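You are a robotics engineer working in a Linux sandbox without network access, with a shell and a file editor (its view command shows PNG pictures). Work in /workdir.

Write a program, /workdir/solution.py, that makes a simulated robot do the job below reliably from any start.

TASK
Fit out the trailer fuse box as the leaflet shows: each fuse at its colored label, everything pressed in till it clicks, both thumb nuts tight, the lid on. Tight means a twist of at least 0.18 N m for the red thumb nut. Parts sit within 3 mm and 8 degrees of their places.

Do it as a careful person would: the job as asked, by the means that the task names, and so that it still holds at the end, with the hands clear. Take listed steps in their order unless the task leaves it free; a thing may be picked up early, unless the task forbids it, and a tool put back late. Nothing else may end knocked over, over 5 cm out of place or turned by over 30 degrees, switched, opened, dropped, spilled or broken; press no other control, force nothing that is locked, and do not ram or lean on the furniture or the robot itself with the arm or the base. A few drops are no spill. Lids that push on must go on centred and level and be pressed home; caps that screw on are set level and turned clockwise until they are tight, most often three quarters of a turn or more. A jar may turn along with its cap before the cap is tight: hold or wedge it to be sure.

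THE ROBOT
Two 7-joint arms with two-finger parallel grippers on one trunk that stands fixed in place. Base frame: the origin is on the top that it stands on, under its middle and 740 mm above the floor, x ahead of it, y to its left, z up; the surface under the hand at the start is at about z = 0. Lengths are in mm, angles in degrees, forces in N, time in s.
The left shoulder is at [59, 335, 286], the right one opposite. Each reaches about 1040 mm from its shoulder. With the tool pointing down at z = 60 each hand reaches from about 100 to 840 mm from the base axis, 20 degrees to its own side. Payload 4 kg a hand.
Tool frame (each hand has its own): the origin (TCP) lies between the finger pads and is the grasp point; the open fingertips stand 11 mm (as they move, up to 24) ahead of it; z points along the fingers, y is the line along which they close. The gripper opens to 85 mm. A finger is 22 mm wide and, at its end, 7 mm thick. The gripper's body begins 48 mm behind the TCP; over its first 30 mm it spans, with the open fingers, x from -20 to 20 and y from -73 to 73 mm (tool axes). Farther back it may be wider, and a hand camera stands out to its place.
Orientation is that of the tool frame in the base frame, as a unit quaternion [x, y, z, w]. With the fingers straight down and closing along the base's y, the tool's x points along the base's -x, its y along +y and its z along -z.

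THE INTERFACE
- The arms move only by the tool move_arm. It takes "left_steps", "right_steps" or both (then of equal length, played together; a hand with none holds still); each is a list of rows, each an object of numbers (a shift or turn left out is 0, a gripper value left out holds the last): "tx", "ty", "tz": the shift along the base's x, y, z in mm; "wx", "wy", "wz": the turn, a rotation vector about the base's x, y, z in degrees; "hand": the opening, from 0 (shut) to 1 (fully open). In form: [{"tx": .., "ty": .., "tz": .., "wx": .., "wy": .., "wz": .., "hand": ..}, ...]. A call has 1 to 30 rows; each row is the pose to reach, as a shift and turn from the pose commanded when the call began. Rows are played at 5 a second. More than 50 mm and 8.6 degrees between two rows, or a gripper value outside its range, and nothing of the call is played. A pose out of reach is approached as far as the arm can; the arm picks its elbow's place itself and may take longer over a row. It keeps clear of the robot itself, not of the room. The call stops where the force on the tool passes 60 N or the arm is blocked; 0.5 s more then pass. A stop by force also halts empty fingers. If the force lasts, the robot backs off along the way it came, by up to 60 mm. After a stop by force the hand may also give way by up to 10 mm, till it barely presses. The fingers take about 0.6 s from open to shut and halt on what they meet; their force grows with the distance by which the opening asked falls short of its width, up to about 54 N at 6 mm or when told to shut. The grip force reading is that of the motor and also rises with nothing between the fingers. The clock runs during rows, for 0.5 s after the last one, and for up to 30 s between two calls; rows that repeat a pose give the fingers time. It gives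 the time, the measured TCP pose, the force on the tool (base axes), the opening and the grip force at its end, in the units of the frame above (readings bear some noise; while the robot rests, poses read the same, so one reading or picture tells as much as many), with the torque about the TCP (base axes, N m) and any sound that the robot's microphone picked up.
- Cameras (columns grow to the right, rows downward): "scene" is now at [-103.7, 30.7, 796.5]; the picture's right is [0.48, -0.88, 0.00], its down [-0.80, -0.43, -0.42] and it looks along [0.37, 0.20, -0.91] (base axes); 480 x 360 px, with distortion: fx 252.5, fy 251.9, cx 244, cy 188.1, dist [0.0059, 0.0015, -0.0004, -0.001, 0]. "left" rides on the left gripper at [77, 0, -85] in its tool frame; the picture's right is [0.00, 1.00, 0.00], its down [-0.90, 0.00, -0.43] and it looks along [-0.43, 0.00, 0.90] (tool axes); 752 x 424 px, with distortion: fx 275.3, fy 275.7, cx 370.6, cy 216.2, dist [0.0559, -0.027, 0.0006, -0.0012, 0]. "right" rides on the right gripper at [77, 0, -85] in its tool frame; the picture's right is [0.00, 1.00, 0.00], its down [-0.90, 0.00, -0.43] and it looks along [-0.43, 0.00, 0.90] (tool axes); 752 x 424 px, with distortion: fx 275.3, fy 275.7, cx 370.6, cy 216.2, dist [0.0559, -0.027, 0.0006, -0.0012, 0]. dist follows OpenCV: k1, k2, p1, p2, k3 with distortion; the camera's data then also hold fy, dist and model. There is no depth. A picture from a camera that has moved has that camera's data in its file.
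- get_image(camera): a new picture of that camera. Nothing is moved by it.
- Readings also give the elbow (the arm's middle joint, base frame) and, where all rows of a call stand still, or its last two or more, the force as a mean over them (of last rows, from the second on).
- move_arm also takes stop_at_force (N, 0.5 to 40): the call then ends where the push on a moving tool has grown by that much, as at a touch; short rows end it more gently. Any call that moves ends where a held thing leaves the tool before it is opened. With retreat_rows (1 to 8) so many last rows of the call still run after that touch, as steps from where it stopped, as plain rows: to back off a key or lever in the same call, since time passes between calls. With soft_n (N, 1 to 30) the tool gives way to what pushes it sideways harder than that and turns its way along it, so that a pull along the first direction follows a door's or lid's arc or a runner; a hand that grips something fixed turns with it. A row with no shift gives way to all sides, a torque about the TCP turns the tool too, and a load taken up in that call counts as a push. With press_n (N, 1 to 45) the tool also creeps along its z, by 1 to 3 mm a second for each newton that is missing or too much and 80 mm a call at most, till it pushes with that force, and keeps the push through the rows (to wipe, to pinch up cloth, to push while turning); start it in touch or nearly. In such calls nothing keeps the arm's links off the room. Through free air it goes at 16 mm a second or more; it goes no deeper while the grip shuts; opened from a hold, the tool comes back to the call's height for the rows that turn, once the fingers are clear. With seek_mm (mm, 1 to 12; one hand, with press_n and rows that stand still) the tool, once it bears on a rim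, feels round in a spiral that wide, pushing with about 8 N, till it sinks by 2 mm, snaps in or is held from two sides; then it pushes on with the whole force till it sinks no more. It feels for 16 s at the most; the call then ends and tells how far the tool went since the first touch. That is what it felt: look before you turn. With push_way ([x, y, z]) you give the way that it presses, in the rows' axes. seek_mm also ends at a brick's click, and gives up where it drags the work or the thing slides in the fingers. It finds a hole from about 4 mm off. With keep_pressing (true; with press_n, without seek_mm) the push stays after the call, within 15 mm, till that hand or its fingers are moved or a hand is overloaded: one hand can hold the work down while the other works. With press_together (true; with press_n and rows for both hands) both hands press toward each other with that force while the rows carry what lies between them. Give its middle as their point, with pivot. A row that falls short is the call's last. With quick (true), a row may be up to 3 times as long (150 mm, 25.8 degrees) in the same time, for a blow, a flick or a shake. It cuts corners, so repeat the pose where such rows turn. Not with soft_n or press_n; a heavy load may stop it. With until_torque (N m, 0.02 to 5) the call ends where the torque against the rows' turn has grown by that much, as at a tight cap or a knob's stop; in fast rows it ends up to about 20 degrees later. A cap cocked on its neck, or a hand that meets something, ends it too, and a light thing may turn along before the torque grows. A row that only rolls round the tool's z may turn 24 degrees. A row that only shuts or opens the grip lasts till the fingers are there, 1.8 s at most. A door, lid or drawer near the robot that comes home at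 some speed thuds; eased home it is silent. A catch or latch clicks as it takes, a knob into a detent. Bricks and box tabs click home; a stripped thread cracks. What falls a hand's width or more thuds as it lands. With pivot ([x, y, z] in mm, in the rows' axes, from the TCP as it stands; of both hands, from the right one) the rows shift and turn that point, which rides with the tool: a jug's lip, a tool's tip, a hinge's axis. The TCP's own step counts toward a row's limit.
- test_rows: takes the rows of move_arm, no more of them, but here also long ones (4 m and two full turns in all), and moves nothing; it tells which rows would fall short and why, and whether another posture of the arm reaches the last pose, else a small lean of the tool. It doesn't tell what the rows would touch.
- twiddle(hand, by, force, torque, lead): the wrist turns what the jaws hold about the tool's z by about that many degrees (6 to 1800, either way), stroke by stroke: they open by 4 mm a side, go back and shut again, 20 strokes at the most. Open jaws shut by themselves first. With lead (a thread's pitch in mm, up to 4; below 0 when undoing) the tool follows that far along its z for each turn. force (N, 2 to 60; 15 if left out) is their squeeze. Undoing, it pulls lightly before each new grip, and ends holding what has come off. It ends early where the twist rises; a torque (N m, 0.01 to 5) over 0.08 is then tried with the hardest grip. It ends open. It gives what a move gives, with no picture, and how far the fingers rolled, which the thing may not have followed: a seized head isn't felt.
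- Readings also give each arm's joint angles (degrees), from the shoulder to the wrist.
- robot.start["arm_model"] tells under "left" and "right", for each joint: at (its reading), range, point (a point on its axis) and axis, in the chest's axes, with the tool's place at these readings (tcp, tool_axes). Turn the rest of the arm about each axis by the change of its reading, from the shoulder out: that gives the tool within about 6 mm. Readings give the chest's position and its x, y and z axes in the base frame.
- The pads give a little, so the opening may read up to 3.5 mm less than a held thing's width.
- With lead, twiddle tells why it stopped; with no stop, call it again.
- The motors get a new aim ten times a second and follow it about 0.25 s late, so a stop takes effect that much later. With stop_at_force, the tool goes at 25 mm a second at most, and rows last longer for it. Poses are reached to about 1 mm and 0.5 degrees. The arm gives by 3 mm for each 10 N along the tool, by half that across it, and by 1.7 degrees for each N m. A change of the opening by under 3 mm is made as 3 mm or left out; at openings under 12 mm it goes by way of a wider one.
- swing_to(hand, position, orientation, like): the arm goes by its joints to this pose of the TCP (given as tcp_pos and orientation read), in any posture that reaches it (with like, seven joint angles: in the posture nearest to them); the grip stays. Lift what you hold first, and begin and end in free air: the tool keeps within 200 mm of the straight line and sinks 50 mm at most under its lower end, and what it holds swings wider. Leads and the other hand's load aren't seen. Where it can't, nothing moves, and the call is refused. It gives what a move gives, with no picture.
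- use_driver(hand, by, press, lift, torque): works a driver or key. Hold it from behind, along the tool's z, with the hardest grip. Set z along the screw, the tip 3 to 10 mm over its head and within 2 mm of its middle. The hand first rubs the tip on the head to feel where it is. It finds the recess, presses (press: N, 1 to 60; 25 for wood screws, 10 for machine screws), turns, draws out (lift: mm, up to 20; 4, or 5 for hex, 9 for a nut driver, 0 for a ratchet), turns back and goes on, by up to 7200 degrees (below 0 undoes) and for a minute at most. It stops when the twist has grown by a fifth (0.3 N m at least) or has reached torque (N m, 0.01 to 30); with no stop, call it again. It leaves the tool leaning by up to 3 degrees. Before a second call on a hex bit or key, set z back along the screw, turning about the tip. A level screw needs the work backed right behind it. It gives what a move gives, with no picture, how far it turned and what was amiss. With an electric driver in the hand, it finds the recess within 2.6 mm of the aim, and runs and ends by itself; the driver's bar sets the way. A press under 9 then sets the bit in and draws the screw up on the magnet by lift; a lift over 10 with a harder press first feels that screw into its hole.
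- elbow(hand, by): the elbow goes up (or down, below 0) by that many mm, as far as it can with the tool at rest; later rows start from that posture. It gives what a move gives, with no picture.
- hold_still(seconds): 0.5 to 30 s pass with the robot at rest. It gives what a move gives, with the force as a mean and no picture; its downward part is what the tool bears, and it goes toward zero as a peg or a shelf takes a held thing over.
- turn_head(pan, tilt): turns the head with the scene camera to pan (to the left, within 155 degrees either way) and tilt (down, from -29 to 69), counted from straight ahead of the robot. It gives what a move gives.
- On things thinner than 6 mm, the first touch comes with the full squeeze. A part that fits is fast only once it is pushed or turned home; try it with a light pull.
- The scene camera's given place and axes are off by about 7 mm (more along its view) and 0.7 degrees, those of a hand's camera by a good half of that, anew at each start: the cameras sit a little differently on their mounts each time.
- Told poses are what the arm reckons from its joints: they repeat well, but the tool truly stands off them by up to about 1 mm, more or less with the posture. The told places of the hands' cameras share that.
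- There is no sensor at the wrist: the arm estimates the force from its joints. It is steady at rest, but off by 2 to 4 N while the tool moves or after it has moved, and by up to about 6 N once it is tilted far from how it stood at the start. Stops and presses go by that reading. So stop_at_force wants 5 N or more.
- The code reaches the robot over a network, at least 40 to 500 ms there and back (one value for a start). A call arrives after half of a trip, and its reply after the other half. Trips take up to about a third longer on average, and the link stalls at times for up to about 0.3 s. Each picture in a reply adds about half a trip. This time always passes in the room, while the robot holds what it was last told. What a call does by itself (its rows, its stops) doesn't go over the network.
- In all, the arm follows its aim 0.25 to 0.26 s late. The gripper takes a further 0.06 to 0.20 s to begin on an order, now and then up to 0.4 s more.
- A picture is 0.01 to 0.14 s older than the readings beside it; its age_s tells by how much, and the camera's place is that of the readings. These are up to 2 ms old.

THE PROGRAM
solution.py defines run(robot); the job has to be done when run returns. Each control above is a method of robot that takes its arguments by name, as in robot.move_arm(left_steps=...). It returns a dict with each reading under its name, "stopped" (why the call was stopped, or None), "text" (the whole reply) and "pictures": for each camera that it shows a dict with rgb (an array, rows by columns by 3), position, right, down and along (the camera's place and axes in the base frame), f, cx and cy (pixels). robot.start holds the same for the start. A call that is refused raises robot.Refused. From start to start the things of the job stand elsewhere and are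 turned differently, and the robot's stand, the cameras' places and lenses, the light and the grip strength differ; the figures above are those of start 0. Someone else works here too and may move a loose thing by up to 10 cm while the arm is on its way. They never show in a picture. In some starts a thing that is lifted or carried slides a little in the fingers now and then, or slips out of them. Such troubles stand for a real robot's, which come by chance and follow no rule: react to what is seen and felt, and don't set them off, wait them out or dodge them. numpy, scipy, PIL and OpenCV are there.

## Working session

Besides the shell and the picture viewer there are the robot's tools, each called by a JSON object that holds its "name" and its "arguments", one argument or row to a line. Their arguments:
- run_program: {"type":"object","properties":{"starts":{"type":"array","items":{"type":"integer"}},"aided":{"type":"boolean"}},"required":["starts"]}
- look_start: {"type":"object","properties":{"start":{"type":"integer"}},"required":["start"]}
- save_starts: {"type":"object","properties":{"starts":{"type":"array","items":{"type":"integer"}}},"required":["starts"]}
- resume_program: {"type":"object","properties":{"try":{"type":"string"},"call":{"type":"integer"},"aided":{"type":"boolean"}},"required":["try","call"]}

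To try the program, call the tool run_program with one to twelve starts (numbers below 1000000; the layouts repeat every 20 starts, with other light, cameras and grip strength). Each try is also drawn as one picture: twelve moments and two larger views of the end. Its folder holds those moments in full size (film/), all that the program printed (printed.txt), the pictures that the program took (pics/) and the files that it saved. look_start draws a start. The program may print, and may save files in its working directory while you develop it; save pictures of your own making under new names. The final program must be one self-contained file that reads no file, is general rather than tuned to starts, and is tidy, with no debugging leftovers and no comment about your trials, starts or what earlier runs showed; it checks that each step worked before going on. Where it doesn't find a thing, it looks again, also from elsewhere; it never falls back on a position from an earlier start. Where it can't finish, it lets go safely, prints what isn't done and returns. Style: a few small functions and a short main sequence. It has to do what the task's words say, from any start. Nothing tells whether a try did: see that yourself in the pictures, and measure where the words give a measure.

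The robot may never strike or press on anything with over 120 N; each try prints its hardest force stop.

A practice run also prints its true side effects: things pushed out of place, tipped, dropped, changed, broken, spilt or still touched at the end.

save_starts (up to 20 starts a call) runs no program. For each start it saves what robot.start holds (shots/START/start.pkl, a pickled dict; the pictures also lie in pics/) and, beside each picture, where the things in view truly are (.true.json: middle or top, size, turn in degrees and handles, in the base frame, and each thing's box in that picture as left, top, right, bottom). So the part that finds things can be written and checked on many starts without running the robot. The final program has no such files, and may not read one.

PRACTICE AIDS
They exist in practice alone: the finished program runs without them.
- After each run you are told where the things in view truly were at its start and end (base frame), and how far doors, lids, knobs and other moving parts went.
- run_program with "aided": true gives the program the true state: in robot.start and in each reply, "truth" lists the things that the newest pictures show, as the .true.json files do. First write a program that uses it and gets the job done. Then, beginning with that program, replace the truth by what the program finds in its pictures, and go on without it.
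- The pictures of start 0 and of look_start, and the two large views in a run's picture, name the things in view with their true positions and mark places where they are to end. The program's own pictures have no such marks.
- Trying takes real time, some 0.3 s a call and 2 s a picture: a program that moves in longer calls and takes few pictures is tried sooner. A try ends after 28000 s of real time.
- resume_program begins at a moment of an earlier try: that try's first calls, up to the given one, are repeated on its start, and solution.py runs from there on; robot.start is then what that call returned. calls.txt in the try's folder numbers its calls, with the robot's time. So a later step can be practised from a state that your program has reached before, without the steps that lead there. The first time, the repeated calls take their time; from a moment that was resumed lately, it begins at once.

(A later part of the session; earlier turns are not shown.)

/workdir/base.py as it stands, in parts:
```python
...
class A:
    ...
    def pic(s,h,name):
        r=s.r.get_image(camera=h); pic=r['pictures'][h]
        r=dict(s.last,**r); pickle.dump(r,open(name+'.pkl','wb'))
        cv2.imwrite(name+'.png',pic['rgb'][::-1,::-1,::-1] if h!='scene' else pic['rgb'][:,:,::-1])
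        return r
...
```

View /workdir/tmp/a.png

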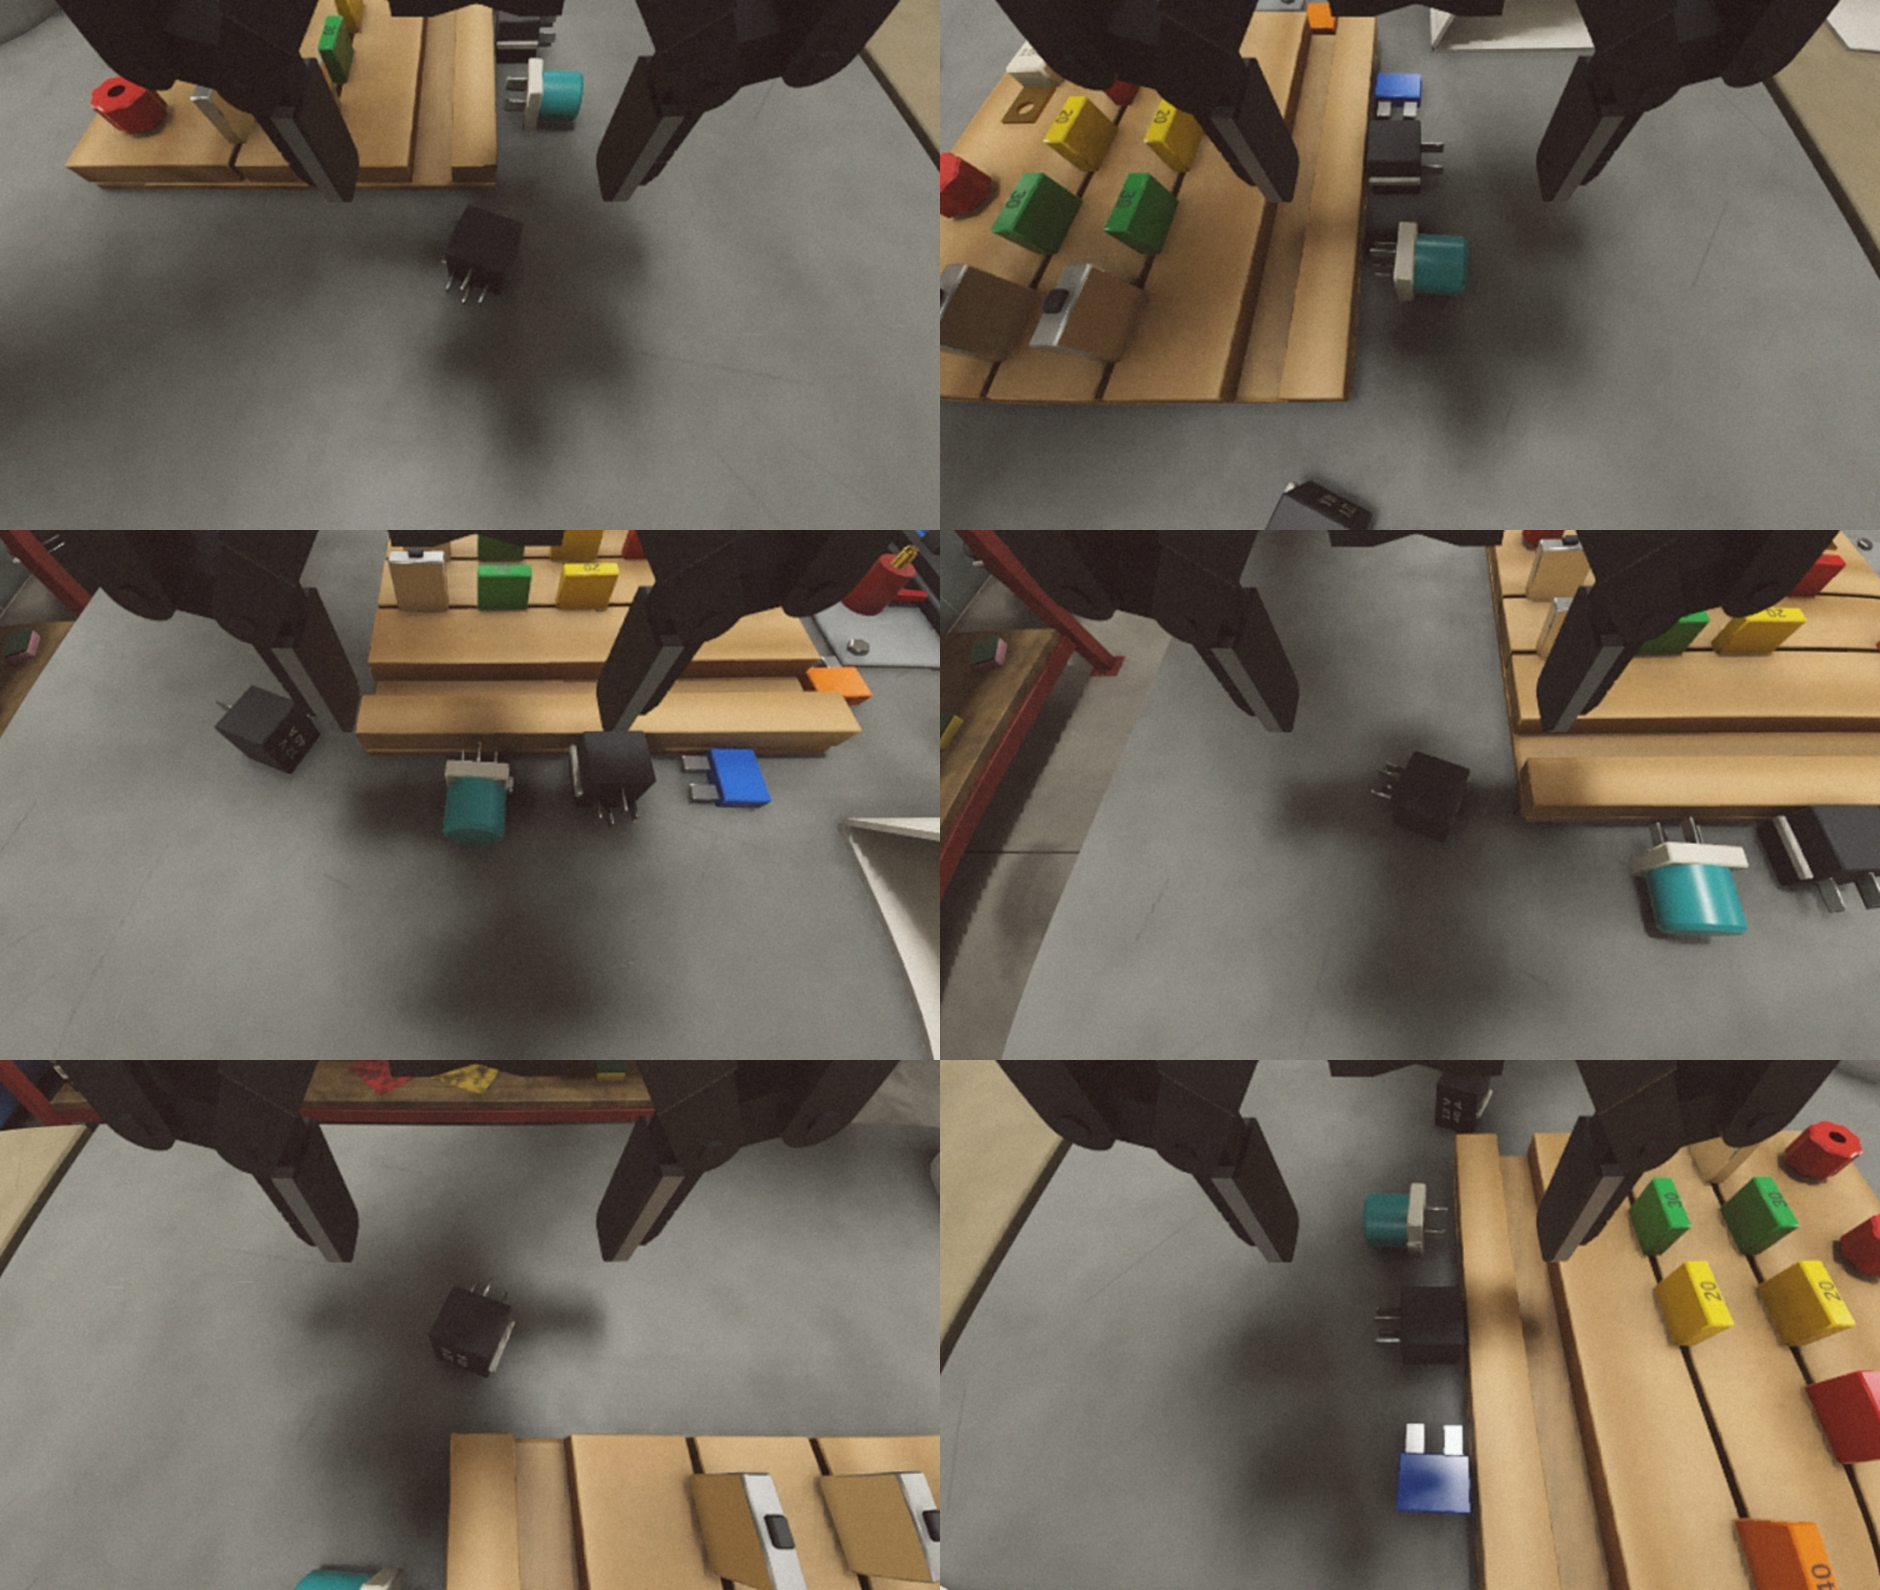

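View /workdir/tmp/b.png

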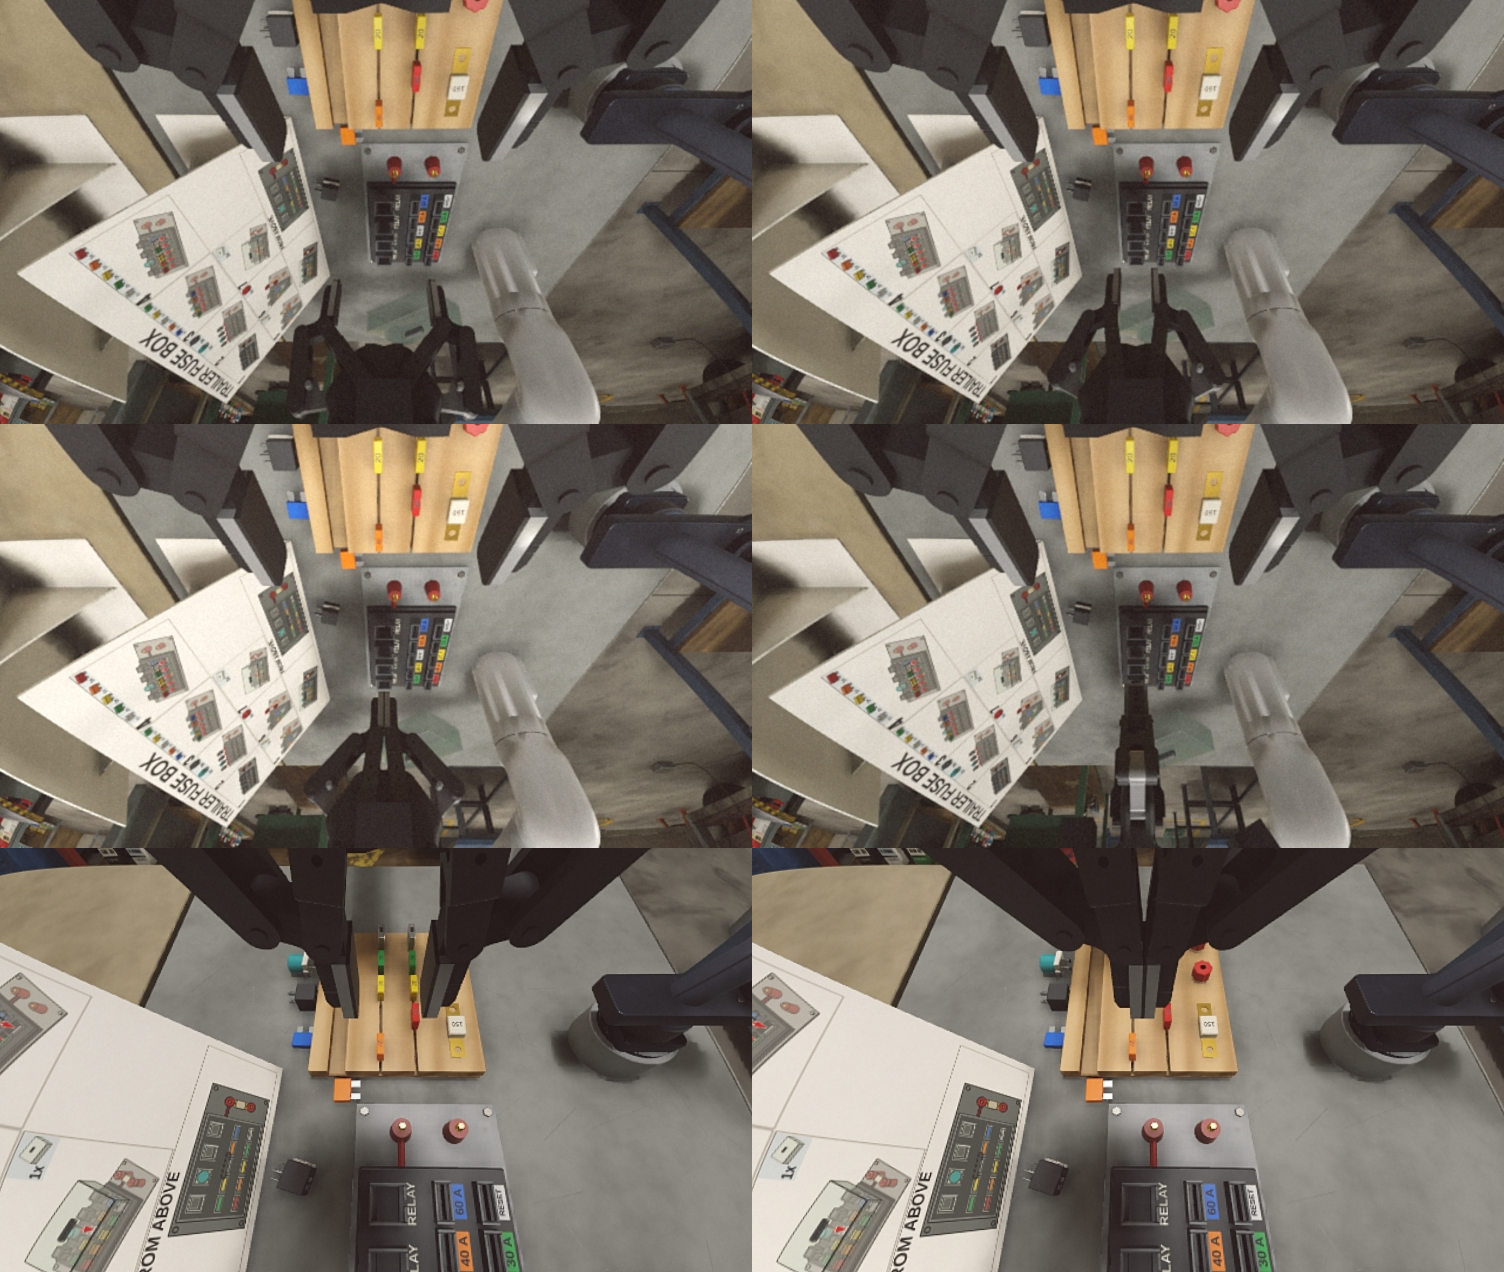

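```bash
cd /workdir; mkdir -p dev; cat > dev/geo.py <<'E'
import numpy as np, cv2, pickle, glob
from scipy.spatial.transform import Rotation as Rot
from scipy.optimize import least_squares
class Cam:
    def __init__(s,pic,corr=np.zeros(6)):
        s.rgb=pic['rgb']; R=np.array([pic['right'],pic['down'],pic['along']]).T
        u,_,vt=np.linalg.svd(R); s.R0=u@vt; s.p0=np.array(pic['position'],float)
        s.K=np.array([[pic['f'],0,pic['cx']],[0,pic['fy'],pic['cy']],[0,0,1]]); s.d=np.array(pic['dist'],float)
        s.set(corr)
    def set(s,c):
        s.p=s.p0+s.R0@c[:3]; s.R=s.R0@Rot.from_rotvec(c[3:],degrees=True).as_matrix(); return s
    def proj(s,P):
        q=(np.asarray(P,float)-s.p)@s.R; z=np.maximum(q[...,2],1e-3); x=q[...,0]/z; y=q[...,1]/z
        r=np.minimum(x*x+y*y,2.6); k1,k2,p1,p2,k3=s.d; g=1+r*(k1+r*(k2+r*k3))
        xd=x*g+2*p1*x*y+p2*(r+2*x*x); yd=y*g+p1*(r+2*y*y)+2*p2*x*y
        return np.stack([s.K[0,0]*xd+s.K[0,2],s.K[1,1]*yd+s.K[1,2]],-1)
    def ray(s,uv):
        n=cv2.undistortPoints(np.asarray(uv,float).reshape(-1,1,2),s.K,s.d).reshape(-1,2)
        d=np.c_[n,np.ones(len(n))]@s.R.T; return d/np.linalg.norm(d,axis=1)[:,None]
    def ortho(s,x0,x1,y0,y1,z,k):
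        xs=x1-(np.arange(int((x1-x0)*k))+.5)/k; ys=y1-(np.arange(int((y1-y0)*k))+.5)/k
        X,Y=np.meshgrid(xs,ys,indexing='ij'); uv=s.proj(np.stack([X,Y,np.full_like(X,z)],-1)).astype(np.float32)
        return cv2.remap(s.rgb,uv[...,0],uv[...,1],cv2.INTER_CUBIC)
def load(f):
    r=pickle.load(open(f,'rb')); h=list(r['pictures'])[0]; return h,r['pictures'][h],r
E
cat > dev/ba.py <<'E'
from geo import *
import itertools
sets={'left':glob.glob('../runs/003_start0/box*.pkl')+glob.glob('../runs/003_start0/rack*.pkl')+['../runs/003_start0/parts.pkl','../runs/003_start0/lid.pkl']+['../runs/005_start0/%s.pkl'%n for n in 'box0 box1 box2 box3 box4 near2 near3 near4 near5 near6 low0 self0'.split()],
'right':glob.glob('../runs/005_start0/rack*.pkl')+glob.glob('../runs/005_start0/part*.pkl')}
out={}
sift=cv2.SIFT_create(contrastThreshold=0.02)
for h,fs in sets.items():
    cams=[Cam(load(f)[1]) for f in fs]; feats=[]
    for c in cams:
        g=cv2.cvtColor(c.ortho(150,470,-290,400,18,3),cv2.COLOR_RGB2GRAY)
        k,d=sift.detectAndCompute(g,None); p=np.array([q.pt for q in k])
        P=np.c_[470-(p[:,1]+.25)/3,400-(p[:,0]+.25)/3,np.full(len(p),18)]; uv=c.proj(P)
        ok=(uv[:,0]>10)&(uv[:,0]<742)&(uv[:,1]>10)&(uv[:,1]<414)
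        feats.append((uv[ok],d[ok],P[ok]))
    M=[]
    for i,j in itertools.combinations(range(len(cams)),2):
        if np.linalg.norm(cams[i].p-cams[j].p)<20: continue
        m=cv2.BFMatcher().knnMatch(feats[i][1],feats[j][1],k=2)
        m=[a for a,b in m if a.distance<.7*b.distance and np.linalg.norm(feats[i][2][a.queryIdx]-feats[j][2][a.trainIdx])<18]
        if len(m)>5: M.append((i,j,feats[i][0][[a.queryIdx for a in m]],feats[j][0][[a.trainIdx for a in m]]))
    def res(c):
        for k in cams: k.set(c)
        o=[]
        for i,j,a,b in M:
            n=np.cross(cams[i].ray(a),cams[j].ray(b)); n/=np.linalg.norm(n,axis=1)[:,None]
            o.append(n@(cams[i].p-cams[j].p))
        return np.concatenate(o)
    s=least_squares(res,np.zeros(6),loss='cauchy',f_scale=.5,diff_step=None)
    print(h,len(s.fun),s.x.round(2),np.median(abs(res(np.zeros(6)))),np.median(abs(s.fun))); out[h]=s.x
pickle.dump(out,open('cal0.pkl','wb'))
E
cd dev; time python3 ba.py
```

```text
left 9427 [ 3.75 -3.16 -5.21 -0.13  0.4   0.06] 1.8323077916353991 0.19271568252456736
right 379 [ -0.1   13.08 -27.86  -0.38   0.36  -0.  ] 1.3769912484430615 0.24963927525133783
real	0m19.482s
user	0m27.751s
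sys	0m0.858s
```

```bash
cd /workdir/dev; cat > sweep.py <<'E'
from geo import *
cal=pickle.load(open('cal0.pkl','rb'))['left']
names=['003_start0/box0','003_start0/box1','003_start0/box2','003_start0/box3','003_start0/lid','003_start0/rack0','003_start0/rack1','003_start0/rack2','003_start0/parts']+['005_start0/'+n for n in 'box0 box1 box2 box3 near3 near4 near5 near6 low0 low1'.split()]
C={n:Cam(load('../runs/%s.pkl'%n)[1],cal) for n in names}
def grid(im,x0,x1,y0,y1,k,st=10):
    im=np.ascontiguousarray(im[:,:,::-1]); ov=im.copy()
    for x in range(int(np.ceil(x0/st))*st,int(x1),st):
        v=int(round((x1-x)*k-.5)); cv2.line(ov,(0,v),(im.shape[1],v),(255,255,0),1); cv2.putText(im,str(x),(0,v-2),0,.4,(0,255,255),1);cv2.putText(ov,str(x),(0,v-2),0,.4,(0,255,255),1)
    for y in range(int(np.ceil(y0/st))*st,int(y1),st):
        u=int(round((y1-y)*k-.5)); cv2.line(ov,(u,0),(u,im.shape[0]),(255,255,0),1); cv2.putText(im,str(y),(u+1,10),0,.35,(0,255,255),1); cv2.putText(ov,str(y),(u+1,10),0,.35,(0,255,255),1)
    return cv2.addWeighted(im,.75,ov,.25,0)
def height(ns,x0,x1,y0,y1,zs):
    sc=[]
    for z in zs:
        ims=[cv2.cvtColor(C[n].ortho(x0,x1,y0,y1,z,3),cv2.COLOR_RGB2GRAY).astype(np.float32) for n in ns]
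        ims=[cv2.GaussianBlur(i,(0,0),1)-cv2.GaussianBlur(i,(0,0),6) for i in ims]; ims=[i/i.std() for i in ims]
        sc.append(np.mean(np.mean(ims,0)**2))
    return zs[int(np.argmax(sc))],round(float(max(sc)),2)
if __name__=='__main__':
    b=['003_start0/box0','003_start0/box1','003_start0/box2','003_start0/box3']
    zs=np.arange(0,70,.25)
    for nm,r in dict(label=(258,270,200,300),text=(290,305,200,300),holder=(270,284,200,290),holder2=(230,244,200,290),sock=(305,345,160,200),bolt=(205,222,80,100)).items(): print(nm,height(b,*r,zs))
    cv2.imwrite('../tmp/a.png',np.vstack([grid(C['003_start0/box0'].ortho(195,375,70,380,16,5),195,375,70,380,5)]))
E
python3 sweep.py
```

```text
label (np.float64(22.0), 0.95)
text (np.float64(39.5), 0.79)
holder (np.float64(22.0), 0.88)
holder2 (np.float64(39.75), 0.49)
sock (np.float64(4.75), 0.39)
bolt (np.float64(45.0), 0.46)/workdir/dev/sweep.py:16: RuntimeWarning: invalid value encountered in divide
  ims=[cv2.GaussianBlur(i,(0,0),1)-cv2.GaussianBlur(i,(0,0),6) for i in ims]; ims=[i/i.std() for i in ims]
```

View /workdir/tmp/a.png

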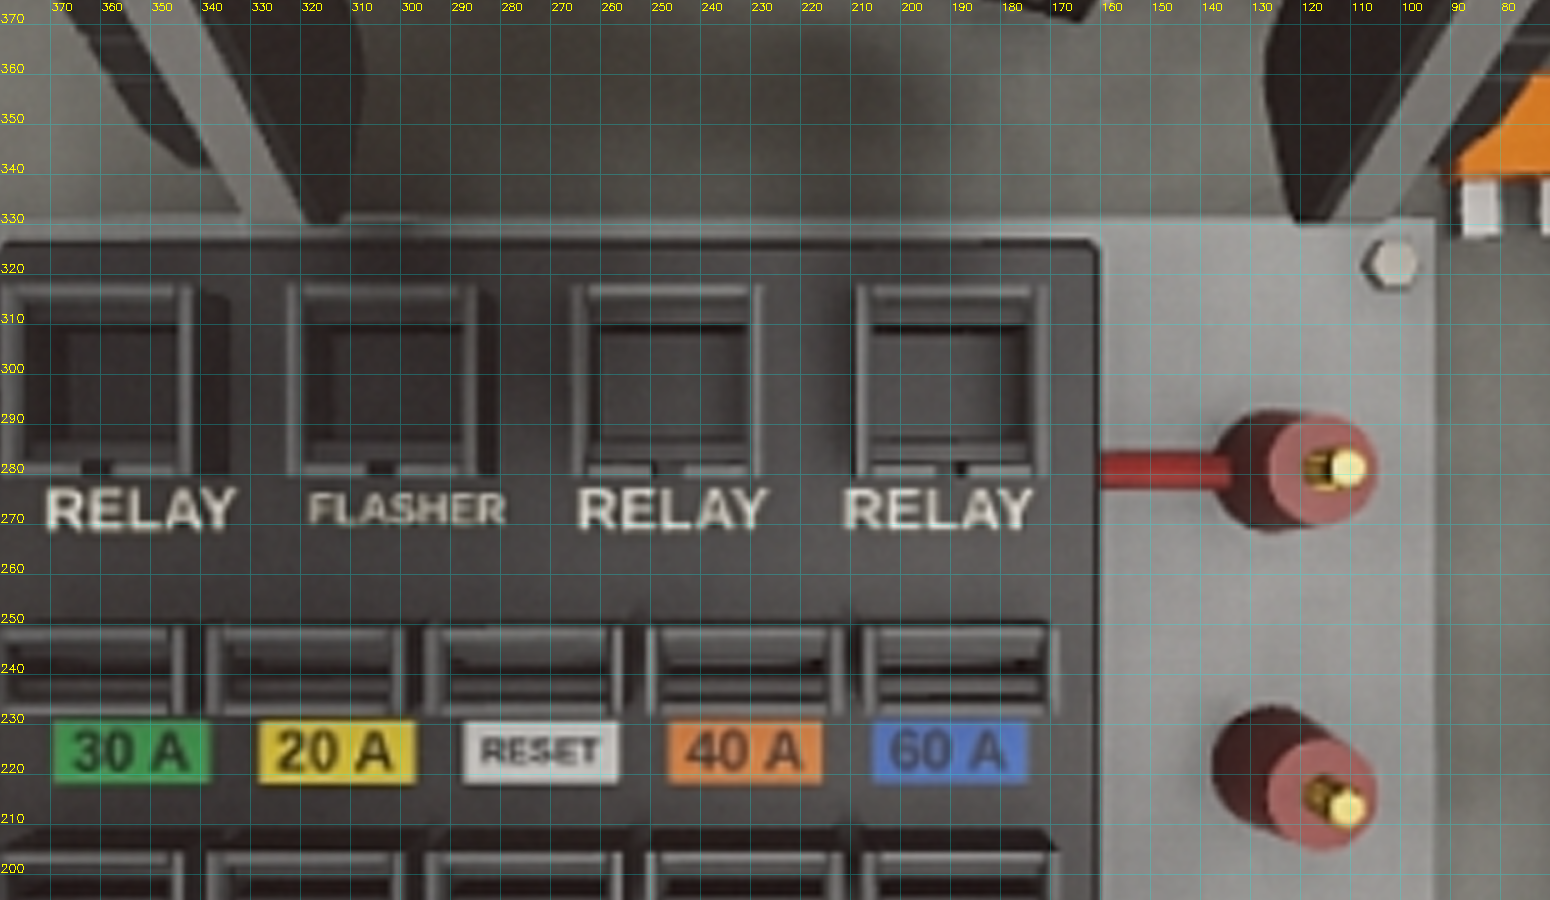

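```bash
cd /workdir/dev; cat > kin0.py <<'E'
import pickle,numpy as np
from scipy.spatial.transform import Rotation as Rot
np.set_printoptions(precision=2,suppress=True)
for s in (0,19):
  d=pickle.load(open(f'../shots/{s}/start.pkl','rb')); print(d['chest position'],d['chest axes'])
  for h in('left','right'):
    m=d['arm_model'][h]; P=np.array(m['point']+[m['tcp']]); A=np.array(m['axis']+m['tool_axes'])
    for i in range(7):
        R=Rot.from_rotvec(-A[i]*m['at'][i],degrees=True)
        P[i+1:]=P[i]+R.apply(P[i+1:]-P[i]); A[i+1:]=R.apply(A[i+1:])
    print(h,P.tolist() and P.round(1).tolist(),A.round(2).tolist())
for s in range(20):
  d=pickle.load(open(f'../shots/{s}/start.pkl','rb')); print(s,d['left_tcp_pos'],d['right_tcp_pos'],d['head pan, tilt'],d['pictures']['scene']['position'],d['pictures']['left']['f'],d['pictures']['left']['dist'])
E
python3 kin0.py
```

```text
[0.1, -0.1, 285.6] [[1.0, 0.0004, 0.0], [-0.0004, 1.0, 0.0], [0.0, 0.0, 1.0]]
left [[60.0, 330.0, -128.3], [60.0, 335.3, 0.0], [60.0, 341.8, 210.4], [60.1, 335.4, 420.8], [60.1, 329.0, 629.2], [60.1, 328.9, 735.1], [60.0, 328.7, 902.5], [60.0, 328.7, 1044.6]] [[0.0, 0.0, -1.0], [-0.0, 1.0, 0.0], [-0.0, 0.0, 1.0], [-0.0, 1.0, -0.0], [-0.0, 0.0, 1.0], [-0.0, 1.0, 0.0], [-0.0, -0.0, 1.0], [-1.0, -0.0, -0.0], [0.0, -1.0, -0.0], [-0.0, -0.0, 1.0]]
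right [[60.0, -330.0, -128.3], [60.0, -335.3, 0.0], [60.0, -341.7, 210.4], [60.0, -335.3, 420.8], [60.1, -329.0, 629.2], [60.1, -328.8, 735.1], [60.1, -328.6, 902.5], [60.2, -328.6, 1044.6]] [[0.0, 0.0, 1.0], [-0.0, 1.0, 0.0], [-0.0, 0.0, -1.0], [-0.0, 1.0, -0.0], [-0.0, -0.0, -1.0], [0.0, 1.0, -0.0], [-0.0, -0.0, -1.0], [-1.0, 0.0, 0.0], [-0.0, -1.0, 0.0], [0.0, 0.0, 1.0]]
[0.0, -0.0, 285.6] [[1.0, -0.0002, 0.0], [0.0002, 1.0, 0.0], [0.0, 0.0, 1.0]]
left [[60.0, 330.0, -128.3], [60.0, 335.3, 0.0], [60.0, 341.7, 210.4], [60.0, 335.4, 420.8], [60.0, 329.0, 629.2], [60.0, 328.9, 735.1], [59.9, 328.7, 902.6], [59.9, 328.7, 1044.6]] [[0.0, 0.0, -1.0], [0.0, 1.0, 0.0], [0.0, -0.0, 1.0], [0.0, 1.0, 0.0], [0.0, 0.0, 1.0], [0.0, 1.0, 0.0], [0.0, 0.0, 1.0], [-1.0, 0.0, 0.0], [-0.0, -1.0, 0.0], [0.0, 0.0, 1.0]]
right [[60.0, -330.0, -128.3], [60.0, -335.4, 0.0], [60.0, -341.8, 210.4], [60.0, -335.4, 420.7], [59.9, -329.0, 629.2], [60.0, -328.8, 735.1], [60.1, -328.7, 902.5], [60.1, -328.8, 1044.6]] [[0.0, 0.0, 1.0], [-0.0, 1.0, 0.0], [-0.0, 0.0, -1.0], [-0.0, 1.0, 0.0], [-0.0, 0.0, -1.0], [0.0, 1.0, 0.0], [-0.0, 0.0, -1.0], [-1.0, -0.0, 0.0], [0.0, -1.0, -0.0], [0.0, -0.0, 1.0]]
0 [434.2, 151.1, 346.3] [470.3, -272.6, 310.3] [28.6, 65.0] [-103.7   30.7  796.5] 275.3 [ 0.06 -0.03  0.   -0.    0.  ]
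1 [419.5, 188.3, 273.8] [428.7, -166.6, 283.5] [32.4, 58.4] [-98.6  39.  804.4] 275.3 [ 0.06 -0.03  0.   -0.    0.  ]
2 [492.4, 229.5, 295.6] [424.3, -177.7, 310.6] [26.5, 51.9] [-88.3  35.8 812.9] 275.3 [ 0.06 -0.03  0.   -0.    0.  ]
3 [417.4, 192.6, 355.3] [438.5, -140.9, 325.2] [28.5, 61.3] [-99.3  32.9 800.6] 275.3 [ 0.06 -0.03  0.   -0.    0.  ]
4 [401.7, 222.1, 340.4] [443.6, -121.1, 329.9] [33.5, 58.7] [-99.7  39.9 803.9] 275.3 [ 0.06 -0.03  0.   -0.    0.  ]
5 [451.9, 83.8, 259.0] [473.8, -267.4, 346.9] [25.5, 52.5] [-88.1  34.3 811.9] 275.3 [ 0.06 -0.03  0.   -0.    0.  ]
6 [421.7, 182.8, 336.3] [431.7, -158.2, 265.9] [24.6, 59.0] [-94.3  30.1 802.9] 275.3 [ 0.06 -0.03  0.   -0.    0.  ]
7 [502.3, 206.4, 298.9] [423.1, -179.3, 348.7] [18.6, 59.9] [-92.8  22.6 802.5] 275.3 [ 0.06 -0.03  0.   -0.    0.  ]
8 [459.4, -2.8, 361.0] [407.2, -500.0, 277.5] [-9.8, 58.9] [-89.  -12.4 803.6] 275.3 [ 0.06 -0.03  0.   -0.    0.  ]
9 [458.1, -39.7, 360.6] [472.9, -536.4, 317.2] [-16.7, 61.5] [-94.1 -19.8 800.5] 275.3 [ 0.06 -0.03  0.   -0.    0.  ]
10 [441.7, 127.0, 321.0] [453.2, -300.2, 280.1] [29.1, 61.0] [-99.3  33.8 801.1] 275.3 [ 0.06 -0.03  0.   -0.    0.  ]
11 [431.5, 158.7, 260.9] [417.6, -193.1, 320.8] [19.7, 52.0] [-84.6  26.9 812.8] 275.3 [ 0.06 -0.03  0.   -0.    0.  ]
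12 [452.7, -80.6, 282.5] [413.7, -468.7, 298.5] [-3.7, 61.0] [-90.7  -4.6 801.1] 275.3 [ 0.06 -0.03  0.   -0.    0.  ]
13 [451.1, -87.8, 282.0] [469.0, -518.5, 309.9] [-15.8, 55.0] [-86.1 -20.9 808.7] 275.3 [ 0.06 -0.03  0.   -0.    0.  ]
14 [433.0, 153.3, 330.0] [428.3, -168.0, 295.3] [20.5, 66.3] [-101.6   21.8  795. ] 275.3 [ 0.06 -0.03  0.   -0.    0.  ]
15 [458.8, 290.5, 264.9] [444.9, -117.0, 255.7] [24.2, 51.5] [-86.5  33.  813.6] 275.3 [ 0.06 -0.03  0.   -0.    0.  ]
16 [432.7, 155.3, 256.1] [476.8, -260.1, 287.0] [23.2, 63.7] [-99.4  26.  797.9] 275.3 [ 0.06 -0.03  0.   -0.    0.  ]
17 [443.4, 121.8, 311.3] [487.6, -240.5, 302.7] [22.9, 65.2] [-101.2   24.8  796.1] 275.3 [ 0.06 -0.03  0.   -0.    0.  ]
18 [433.2, 153.1, 352.7] [436.4, -143.2, 343.0] [21.1, 67.1] [-102.9   22.   794.1] 275.3 [ 0.06 -0.03  0.   -0.    0.  ]
19 [537.7, 77.3, 360.4] [427.2, -336.0, 267.2] [2.1, 60.7] [-90.2   2.6 801.4] 275.3 [ 0.06 -0.03  0.   -0.    0.  ]
```

```bash
cd /workdir
cat > base.py <<'E'
import numpy as np, cv2, pickle
from scipy.spatial.transform import Rotation as Rot
np.set_printoptions(precision=1,suppress=True,linewidth=160)
DOWN = Rot.from_quat([0,1,0,0]).as_matrix()
def rz(a): return Rot.from_euler('z',a,degrees=True).as_matrix()
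def ry(a): return Rot.from_euler('y',a,degrees=True).as_matrix()
def rx(a): return Rot.from_euler('x',a,degrees=True).as_matrix()
SIGN={'left':np.array([-1,1,1,1,1,1,1]),'right':np.array([1,1,-1,1,-1,1,-1])}
SH={'left':np.array([60,330,286.]),'right':np.array([60,-330,286.])}
LIM=np.array([175,126,175,145,175,117,175])
def zyz(M):
    return np.degrees(np.stack([np.arctan2(M[...,1,2],M[...,0,2]),np.arccos(np.clip(M[...,2,2],-1,1)),np.arctan2(M[...,2,1],-M[...,2,0])],-1))
def postures(h,p,R):
    w=p-310*R[:,2]-SH[h]; d=np.linalg.norm(w); u=w/d
    if d>733 or d<240: return []
    q4=np.degrees(np.arccos((d*d-421**2-314**2)/(2*421*314))); al=np.arccos((421**2+d*d-314**2)/(2*421*d))
    side=np.cross([0,0,1],u); side/=np.linalg.norm(side); up=np.cross(u,side); out=[]
    for sw in range(-60,61,10):
        n=up*np.cos(np.radians(sw))+side*np.sin(np.radians(sw))
        z=u*np.cos(al)+n*np.sin(al); y=np.cross(n,u); U=np.c_[np.cross(y,z),y,z]
        a=zyz(U); b=zyz((U@ry(q4)).T@R@rz(180))
        for bb in (b,np.array([b[0]+180,-b[1],b[2]+180])):
            q=(np.r_[a,q4,bb]*SIGN[h]+180)%360-180
            m=LIM-abs(q)
            if m.min()>2: out.append((abs(sw)/30+np.sum(np.maximum(0,20-m))/10+(bb[1]<0)*2,q))
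    return [q for c,q in sorted(out,key=lambda t:t[0])]
class A:
    def __init__(s,robot):
        s.r=robot; s.last=robot.start
    def pose(s,h):
        return np.array(s.last[h+'_tcp_pos'],float), Rot.from_quat(s.last[h+'_orientation']).as_matrix()
    def go(s,h,p=None,R=None,hand=None,step=45,hold=0,**kw):
        p0,R0=s.pose(h); p=p0 if p is None else np.array(p,float); R=R0 if R is None else R
        w=Rot.from_matrix(R@R0.T).as_rotvec(degrees=True)
        n=int(max(1,np.ceil(np.linalg.norm(p-p0)/step),np.ceil(np.linalg.norm(w)/8.3))); rows=[]
        for i in list(range(1,n+1))+[n]*hold:
            d=(p-p0)*i/n; ww=w*i/n
            row=dict(tx=d[0],ty=d[1],tz=d[2],wx=ww[0],wy=ww[1],wz=ww[2])
            if hand is not None: row['hand']=hand
            rows.append({k:float(v) for k,v in row.items()})
        s.last=s.r.move_arm(**{h+'_steps':rows},**kw)
        pp,RR=s.pose(h)
        if s.last['stopped'] or np.linalg.norm(pp-p)>3: print('STOP',s.last['stopped'],p,pp)
        return s.last
    def rel(s,h,d=(0,0,0),n=1,hand=None,**kw):
        rows=[dict(tx=d[0]*i/n,ty=d[1]*i/n,tz=d[2]*i/n,**({} if hand is None else {'hand':hand})) for i in range(1,n+1)]
        s.last=s.r.move_arm(**{h+'_steps':[{k:float(v) for k,v in r.items()} for r in rows]},**kw); return s.last
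    def swing(s,h,p,R,verbose=False):
        p=np.array(p,float); qs=postures(h,p,R)
        for q in qs[:4]:
            try:
                t=s.last['clock']; q0=np.array(s.last[h+'_joint angles'])
                s.last=s.r.swing_to(hand=h,position=p.tolist(),orientation=Rot.from_matrix(R).as_quat().tolist(),like=q.tolist())
                pp,RR=s.pose(h)
                if verbose or s.last['stopped']: print('swing',h,'dt %.1f'%(s.last['clock']-t),'maxdq %.0f'%abs(q-q0).max(),s.last['stopped'],pp-p,Rot.from_matrix(RR@R.T).as_rotvec(degrees=True),np.array(s.last[h+'_joint angles'])-q)
                return True
            except s.r.Refused as e: print('refused',h,p,q,e)
        print('no posture',h,p); return False
    def pic(s,h,name):
        r=s.r.get_image(camera=h); pic=r['pictures'][h]
        r=dict(s.last,**r); pickle.dump(r,open(name+'.pkl','wb'))
        cv2.imwrite(name+'.png',pic['rgb'][::-1,::-1,::-1] if h!='scene' else pic['rgb'][:,:,::-1])
        return r
    def look(s,h,target,dist,yaw=0,pitch=0,name=None,verbose=False):
        R=rz(yaw)@ry(pitch)@DOWN
        along=R@np.array([-0.43,0,0.903]); cam=np.array(target,float)-along*dist
        if s.swing(h,cam-R@np.array([77,0,-85.]),R,verbose) and name: s.pic(h,name)
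    def say(s,h,tag=''):
        l=s.last
        print(tag,'t',l['clock'],np.array(l[h+'_tcp_pos']),'F',l[h+'_force'],'M',l[h+'_moment'],'w',l[h+'_gripper_width'],l[h+'_grasp_force'],l['stopped'],{k:v for k,v in l.items() if not k.startswith(('left_','right_','chest','head','truth','pictures','text','clock','stopped','left joints','right joints'))})
E
cat > explore.py <<'E'
def run(robot):
    a=A(robot)
    a.swing('left',[250,600,300],rz(60)@DOWN,True)
    a.look('left',[0,0,200],420,180+45,-30,'mast0',True)
    a.swing('left',[250,600,300],rz(60)@DOWN,True)
    a.swing('right',[300,-100,300],DOWN,True)
    a.pic('scene','scene')
    for i,(t,d,yaw,pitch) in enumerate([([260,260,22],260,0,0),([260,260,22],260,-90,0),([260,260,22],260,-180,0),([260,260,22],260,-270,0),
        ([295,190,40],135,0,25),([235,190,40],135,0,25),([250,120,40],135,0,25),([250,120,40],135,0,-25),([270,190,30],150,0,-25),([260,190,30],160,-270,-25),([260,340,30],160,-270,10),([260,340,30],160,0,10),([200,190,30],150,0,-25),([260,200,30],150,-270,25)]):
        a.look('right',t,d,yaw,pitch,'box%d'%i,True)
        if i in(3,8,9,10,12): a.rel('right',(0,0,90),2)
    a.rel('right',(0,0,120),3)
    for i,(t,d,yaw,pitch) in enumerate([([207,-30,25],135,0,25),([207,-30,25],150,0,-25),([207,-130,25],135,0,25),([280,-130,25],150,0,25),([340,-170,15],150,-270,-25),([400,-100,15],135,0,25),([400,-30,15],135,0,25),([385,-240,15],130,-180,25)]):
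        a.look('right',t,d,yaw,pitch,'rack%d'%i,True)
        a.rel('right',(0,0,60),2)
    a.swing('right',[300,-100,300],DOWN,True)
    a.look('right',[0,0,200],350,-180-20,-40,'mast1',True)
    a.look('right',[0,0,500],450,-180-20,-75,'mast2',True)
    for i,(t,d,yaw,pitch) in enumerate([([250,550,60],260,60,0),([250,550,60],260,150,0),([250,550,60],260,240,0),([250,550,60],260,200,-30)]):
        a.look('left',t,d,yaw,pitch,'lid%d'%i,True)
E
cat base.py explore.py > solution.py
```

```text
(no output)
```

{"name": "run_program", "arguments": {
  "starts": [0],
  "aided": true
}}

```text
start 0: the program ran to its end; ended at 233 s after 73 calls; force stops 0; side effects: none; picture: runs/006_start0/film.png
truly, at the start (base frame, mm): main fuse middle [207.0, -10.0, 29.0], turned 0.0 degrees; green blade fuse middle [260.0, -116.0, 27.0], turned -90.0 degrees; yellow blade fuse middle [305.0, -70.0, 27.0], turned -90.0 degrees; circuit breaker middle [305.0, -162.0, 32.0], turned -90.0 degrees; orange blade fuse middle [347.0, 69.0, 5.0], turned 92.0 degrees; blue blade fuse middle [410.0, -9.0, 5.0], turned 178.0 degrees; red blade fuse middle [260.0, -24.0, 27.0], turned -90.0 degrees; orange blade fuse middle [305.0, 22.0, 27.0], turned -90.0 degrees; yellow blade fuse middle [260.0, -70.0, 27.0], turned -90.0 degrees; green blade fuse middle [305.0, -116.0, 27.0], turned -90.0 degrees; circuit breaker middle [260.0, -162.0, 32.0], turned -90.0 degrees; plug-in relay middle [385.0, -240.0, 14.0], turned -127.0 degrees; turn signal flasher middle [423.0, -130.0, 14.0], turned -4.0 degrees; plug-in relay middle [417.0, -69.0, 14.0], turned -15.0 degrees; plug-in relay middle [398.0, 166.0, 14.0], turned -31.0 degrees; red thumb nut middle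 [207.0, -100.0, 32.0], turned -90.0 degrees
truly, at the end (base frame, mm): main fuse middle [207.0, -10.0, 29.0], turned 0.0 degrees; green blade fuse middle [260.0, -116.0, 27.0], turned -90.0 degrees; yellow blade fuse middle [305.0, -70.0, 27.0], turned -90.0 degrees; circuit breaker middle [305.0, -162.0, 32.0], turned -90.0 degrees; orange blade fuse middle [347.0, 69.0, 5.0], turned 92.0 degrees; blue blade fuse middle [410.0, -9.0, 5.0], turned 178.0 degrees; red blade fuse middle [260.0, -24.0, 27.0], turned -90.0 degrees; orange blade fuse middle [305.0, 22.0, 27.0], turned -90.0 degrees; yellow blade fuse middle [260.0, -70.0, 27.0], turned -90.0 degrees; green blade fuse middle [305.0, -116.0, 27.0], turned -90.0 degrees; circuit breaker middle [260.0, -162.0, 32.0], turned -90.0 degrees; plug-in relay middle [385.0, -240.0, 14.0], turned -127.0 degrees; turn signal flasher middle [423.0, -130.0, 14.0], turned -4.0 degrees; plug-in relay middle [417.0, -69.0, 14.0], turned -15.0 degrees; plug-in relay middle [398.0, 166.0, 14.0], turned -31.0 degrees; red thumb nut middle [207.0, -100.0, 32.0], turned -90.0 degrees
 -0.5  1.4  0.8 -1.  -0.1  0.6]
swing right dt 15.4 maxdq 288 None [-0.2 -0.5 -0. ] [-0.2  0.1 -0.1] [-1.3  0.1 -3.1 -0.   2.7 -0.3 -1.4]
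swing right dt 1.9 maxdq 11 None [-0.4  0.5  0.1] [-0.1 -0.  -0.1] [ 0.2  0.   0.6 -0.1 -0.3  0.2  0.1]
swing right dt 1.9 maxdq 13 None [0.2 0.  0.4] [-0.   0.1 -0.1] [-1.5  0.1 -2.5 -0.1  2.  -0.5 -1.5]
swing right dt 5.1 maxdq 72 None [-0.1 -0.1  0.5] [-0.3  0.2 -0.2] [-0.8  0.1 -0.9 -0.5 -0.   0.7  0.3]
swing right dt 2.1 maxdq 15 None [ 0.1  0.  -0.1] [-0.1 -0.2 -0.2] [-1.1  0.2 -1.8 -0.3  1.7  0.8 -1.3]
swing right dt 10.5 maxdq 190 None [-0.4  0.1  0.3] [ 0.1 -0.2 -0.1] [ 0.4 -0.1  0.7  0.2 -1.6  0.   1.6]
no posture right [260.  358.4  87.2]
swing right dt 13.2 maxdq 244 None [ 0.2  0.  -0.6] [-0.1  0.1  0.1] [-0.4  0.4 -2.6 -0.7  2.5  0.3 -0.1]
swing right dt 4.9 maxdq 79 None [0.1 0.6 0.4] [ 0.1  0.  -0.1] [-1.2  0.  -1.6 -0.   1.4  0.4 -1.1]
swing right dt 12.8 maxdq 236 None [-0.1 -0.1 -0.3] [0.1 0.3 0. ] [ 0.3 -0.3  3.1  0.8 -2.9 -0.5  0.7]
swing right dt 16.8 maxdq 315 None [-0.1 -0.4 -0.2] [-0.2 -0.  -0.2] [-2.6  0.1 -3.5 -0.1  2.7 -0.7 -2.7]
swing right dt 6.5 maxdq 109 None [0.1 0.6 0.2] [-0.3  0.2  0.2] [-1.   0.  -0.6 -0.3 -0.4  0.2  1.1]
swing right dt 5.8 maxdq 95 None [-0.3  0.1  0.1] [-0.1 -0.2  0.2] [-0.6  0.5 -0.8 -0.4  1.1 -0.2 -0.8]
swing right dt 1.4 maxdq 10 None [ 0.4  0.3 -0.2] [0.  0.2 0.1] [-1.2  0.8 -1.5 -0.7  1.2  0.2 -1. ]
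swing right dt 10.0 maxdq 181 None [-0.2  0.4 -0.3] [-0.2 -0.1  0.2] [ 0.4 -0.1  0.5  0.   0.3  0.1 -0. ]
swing right dt 11.2 maxdq 204 None [ 0.3  0.3 -0.2] [-0.   0.2 -0.2] [-0.3  0.5 -0.3 -0.5  0.2  0.2 -0.3]
swing right dt 1.6 maxdq 13 None [-0.2  0.4 -0.1] [0.  0.2 0.2] [ 0.3  0.1  0.7 -0.2 -0.5  0.4  0.6]
no posture right [ 352.2 -240.    35.4]
swing right dt 2.8 maxdq 42 None [-0.1 -0.5 -0.4] [0.1 0.  0. ] [-1.5 -0.  -1.3  0.1  0.  -0.2  0.3]
swing right dt 10.1 maxdq 182 None [ 0.  -0.   0.1] [ 0.3 -0.2  0.1] [ 1.1 -0.3  1.8  0.3 -0.3  0.2  0.9]
swing right dt 4.7 maxdq 78 None [ 0.1 -0.2  0.1] [-0.  -0.2 -0. ] [ 1.4  1.   1.4 -1.3  0.9  0.1  0.9]
swing left dt 2.4 maxdq 24 None [-0.1 -0.2 -0.1] [ 0.2 -0.  -0.2] [  6.3   9.6  -0.   -1.3  11.5   2.3 -12.5]
swing left dt 5.3 maxdq 89 None [-0.3  0.4  0.1] [-0.1 -0.2 -0. ] [-2.6 -0.1 -2.3  0.   0.1 -0.1  0.3]
swing left dt 5.5 maxdq 83 None [-0.1  0.2 -0.6] [ 0.   0.  -0.2] [ 2.   0.   2.7  0.1 -0.6 -0.1  1.2]
swing left dt 3.2 maxdq 33 None [ 0.1 -0.3 -0.4] [-0.2 -0.   0.2] [ 0.   0.1  0.5 -0.  -0.4  0.   0.4]
```

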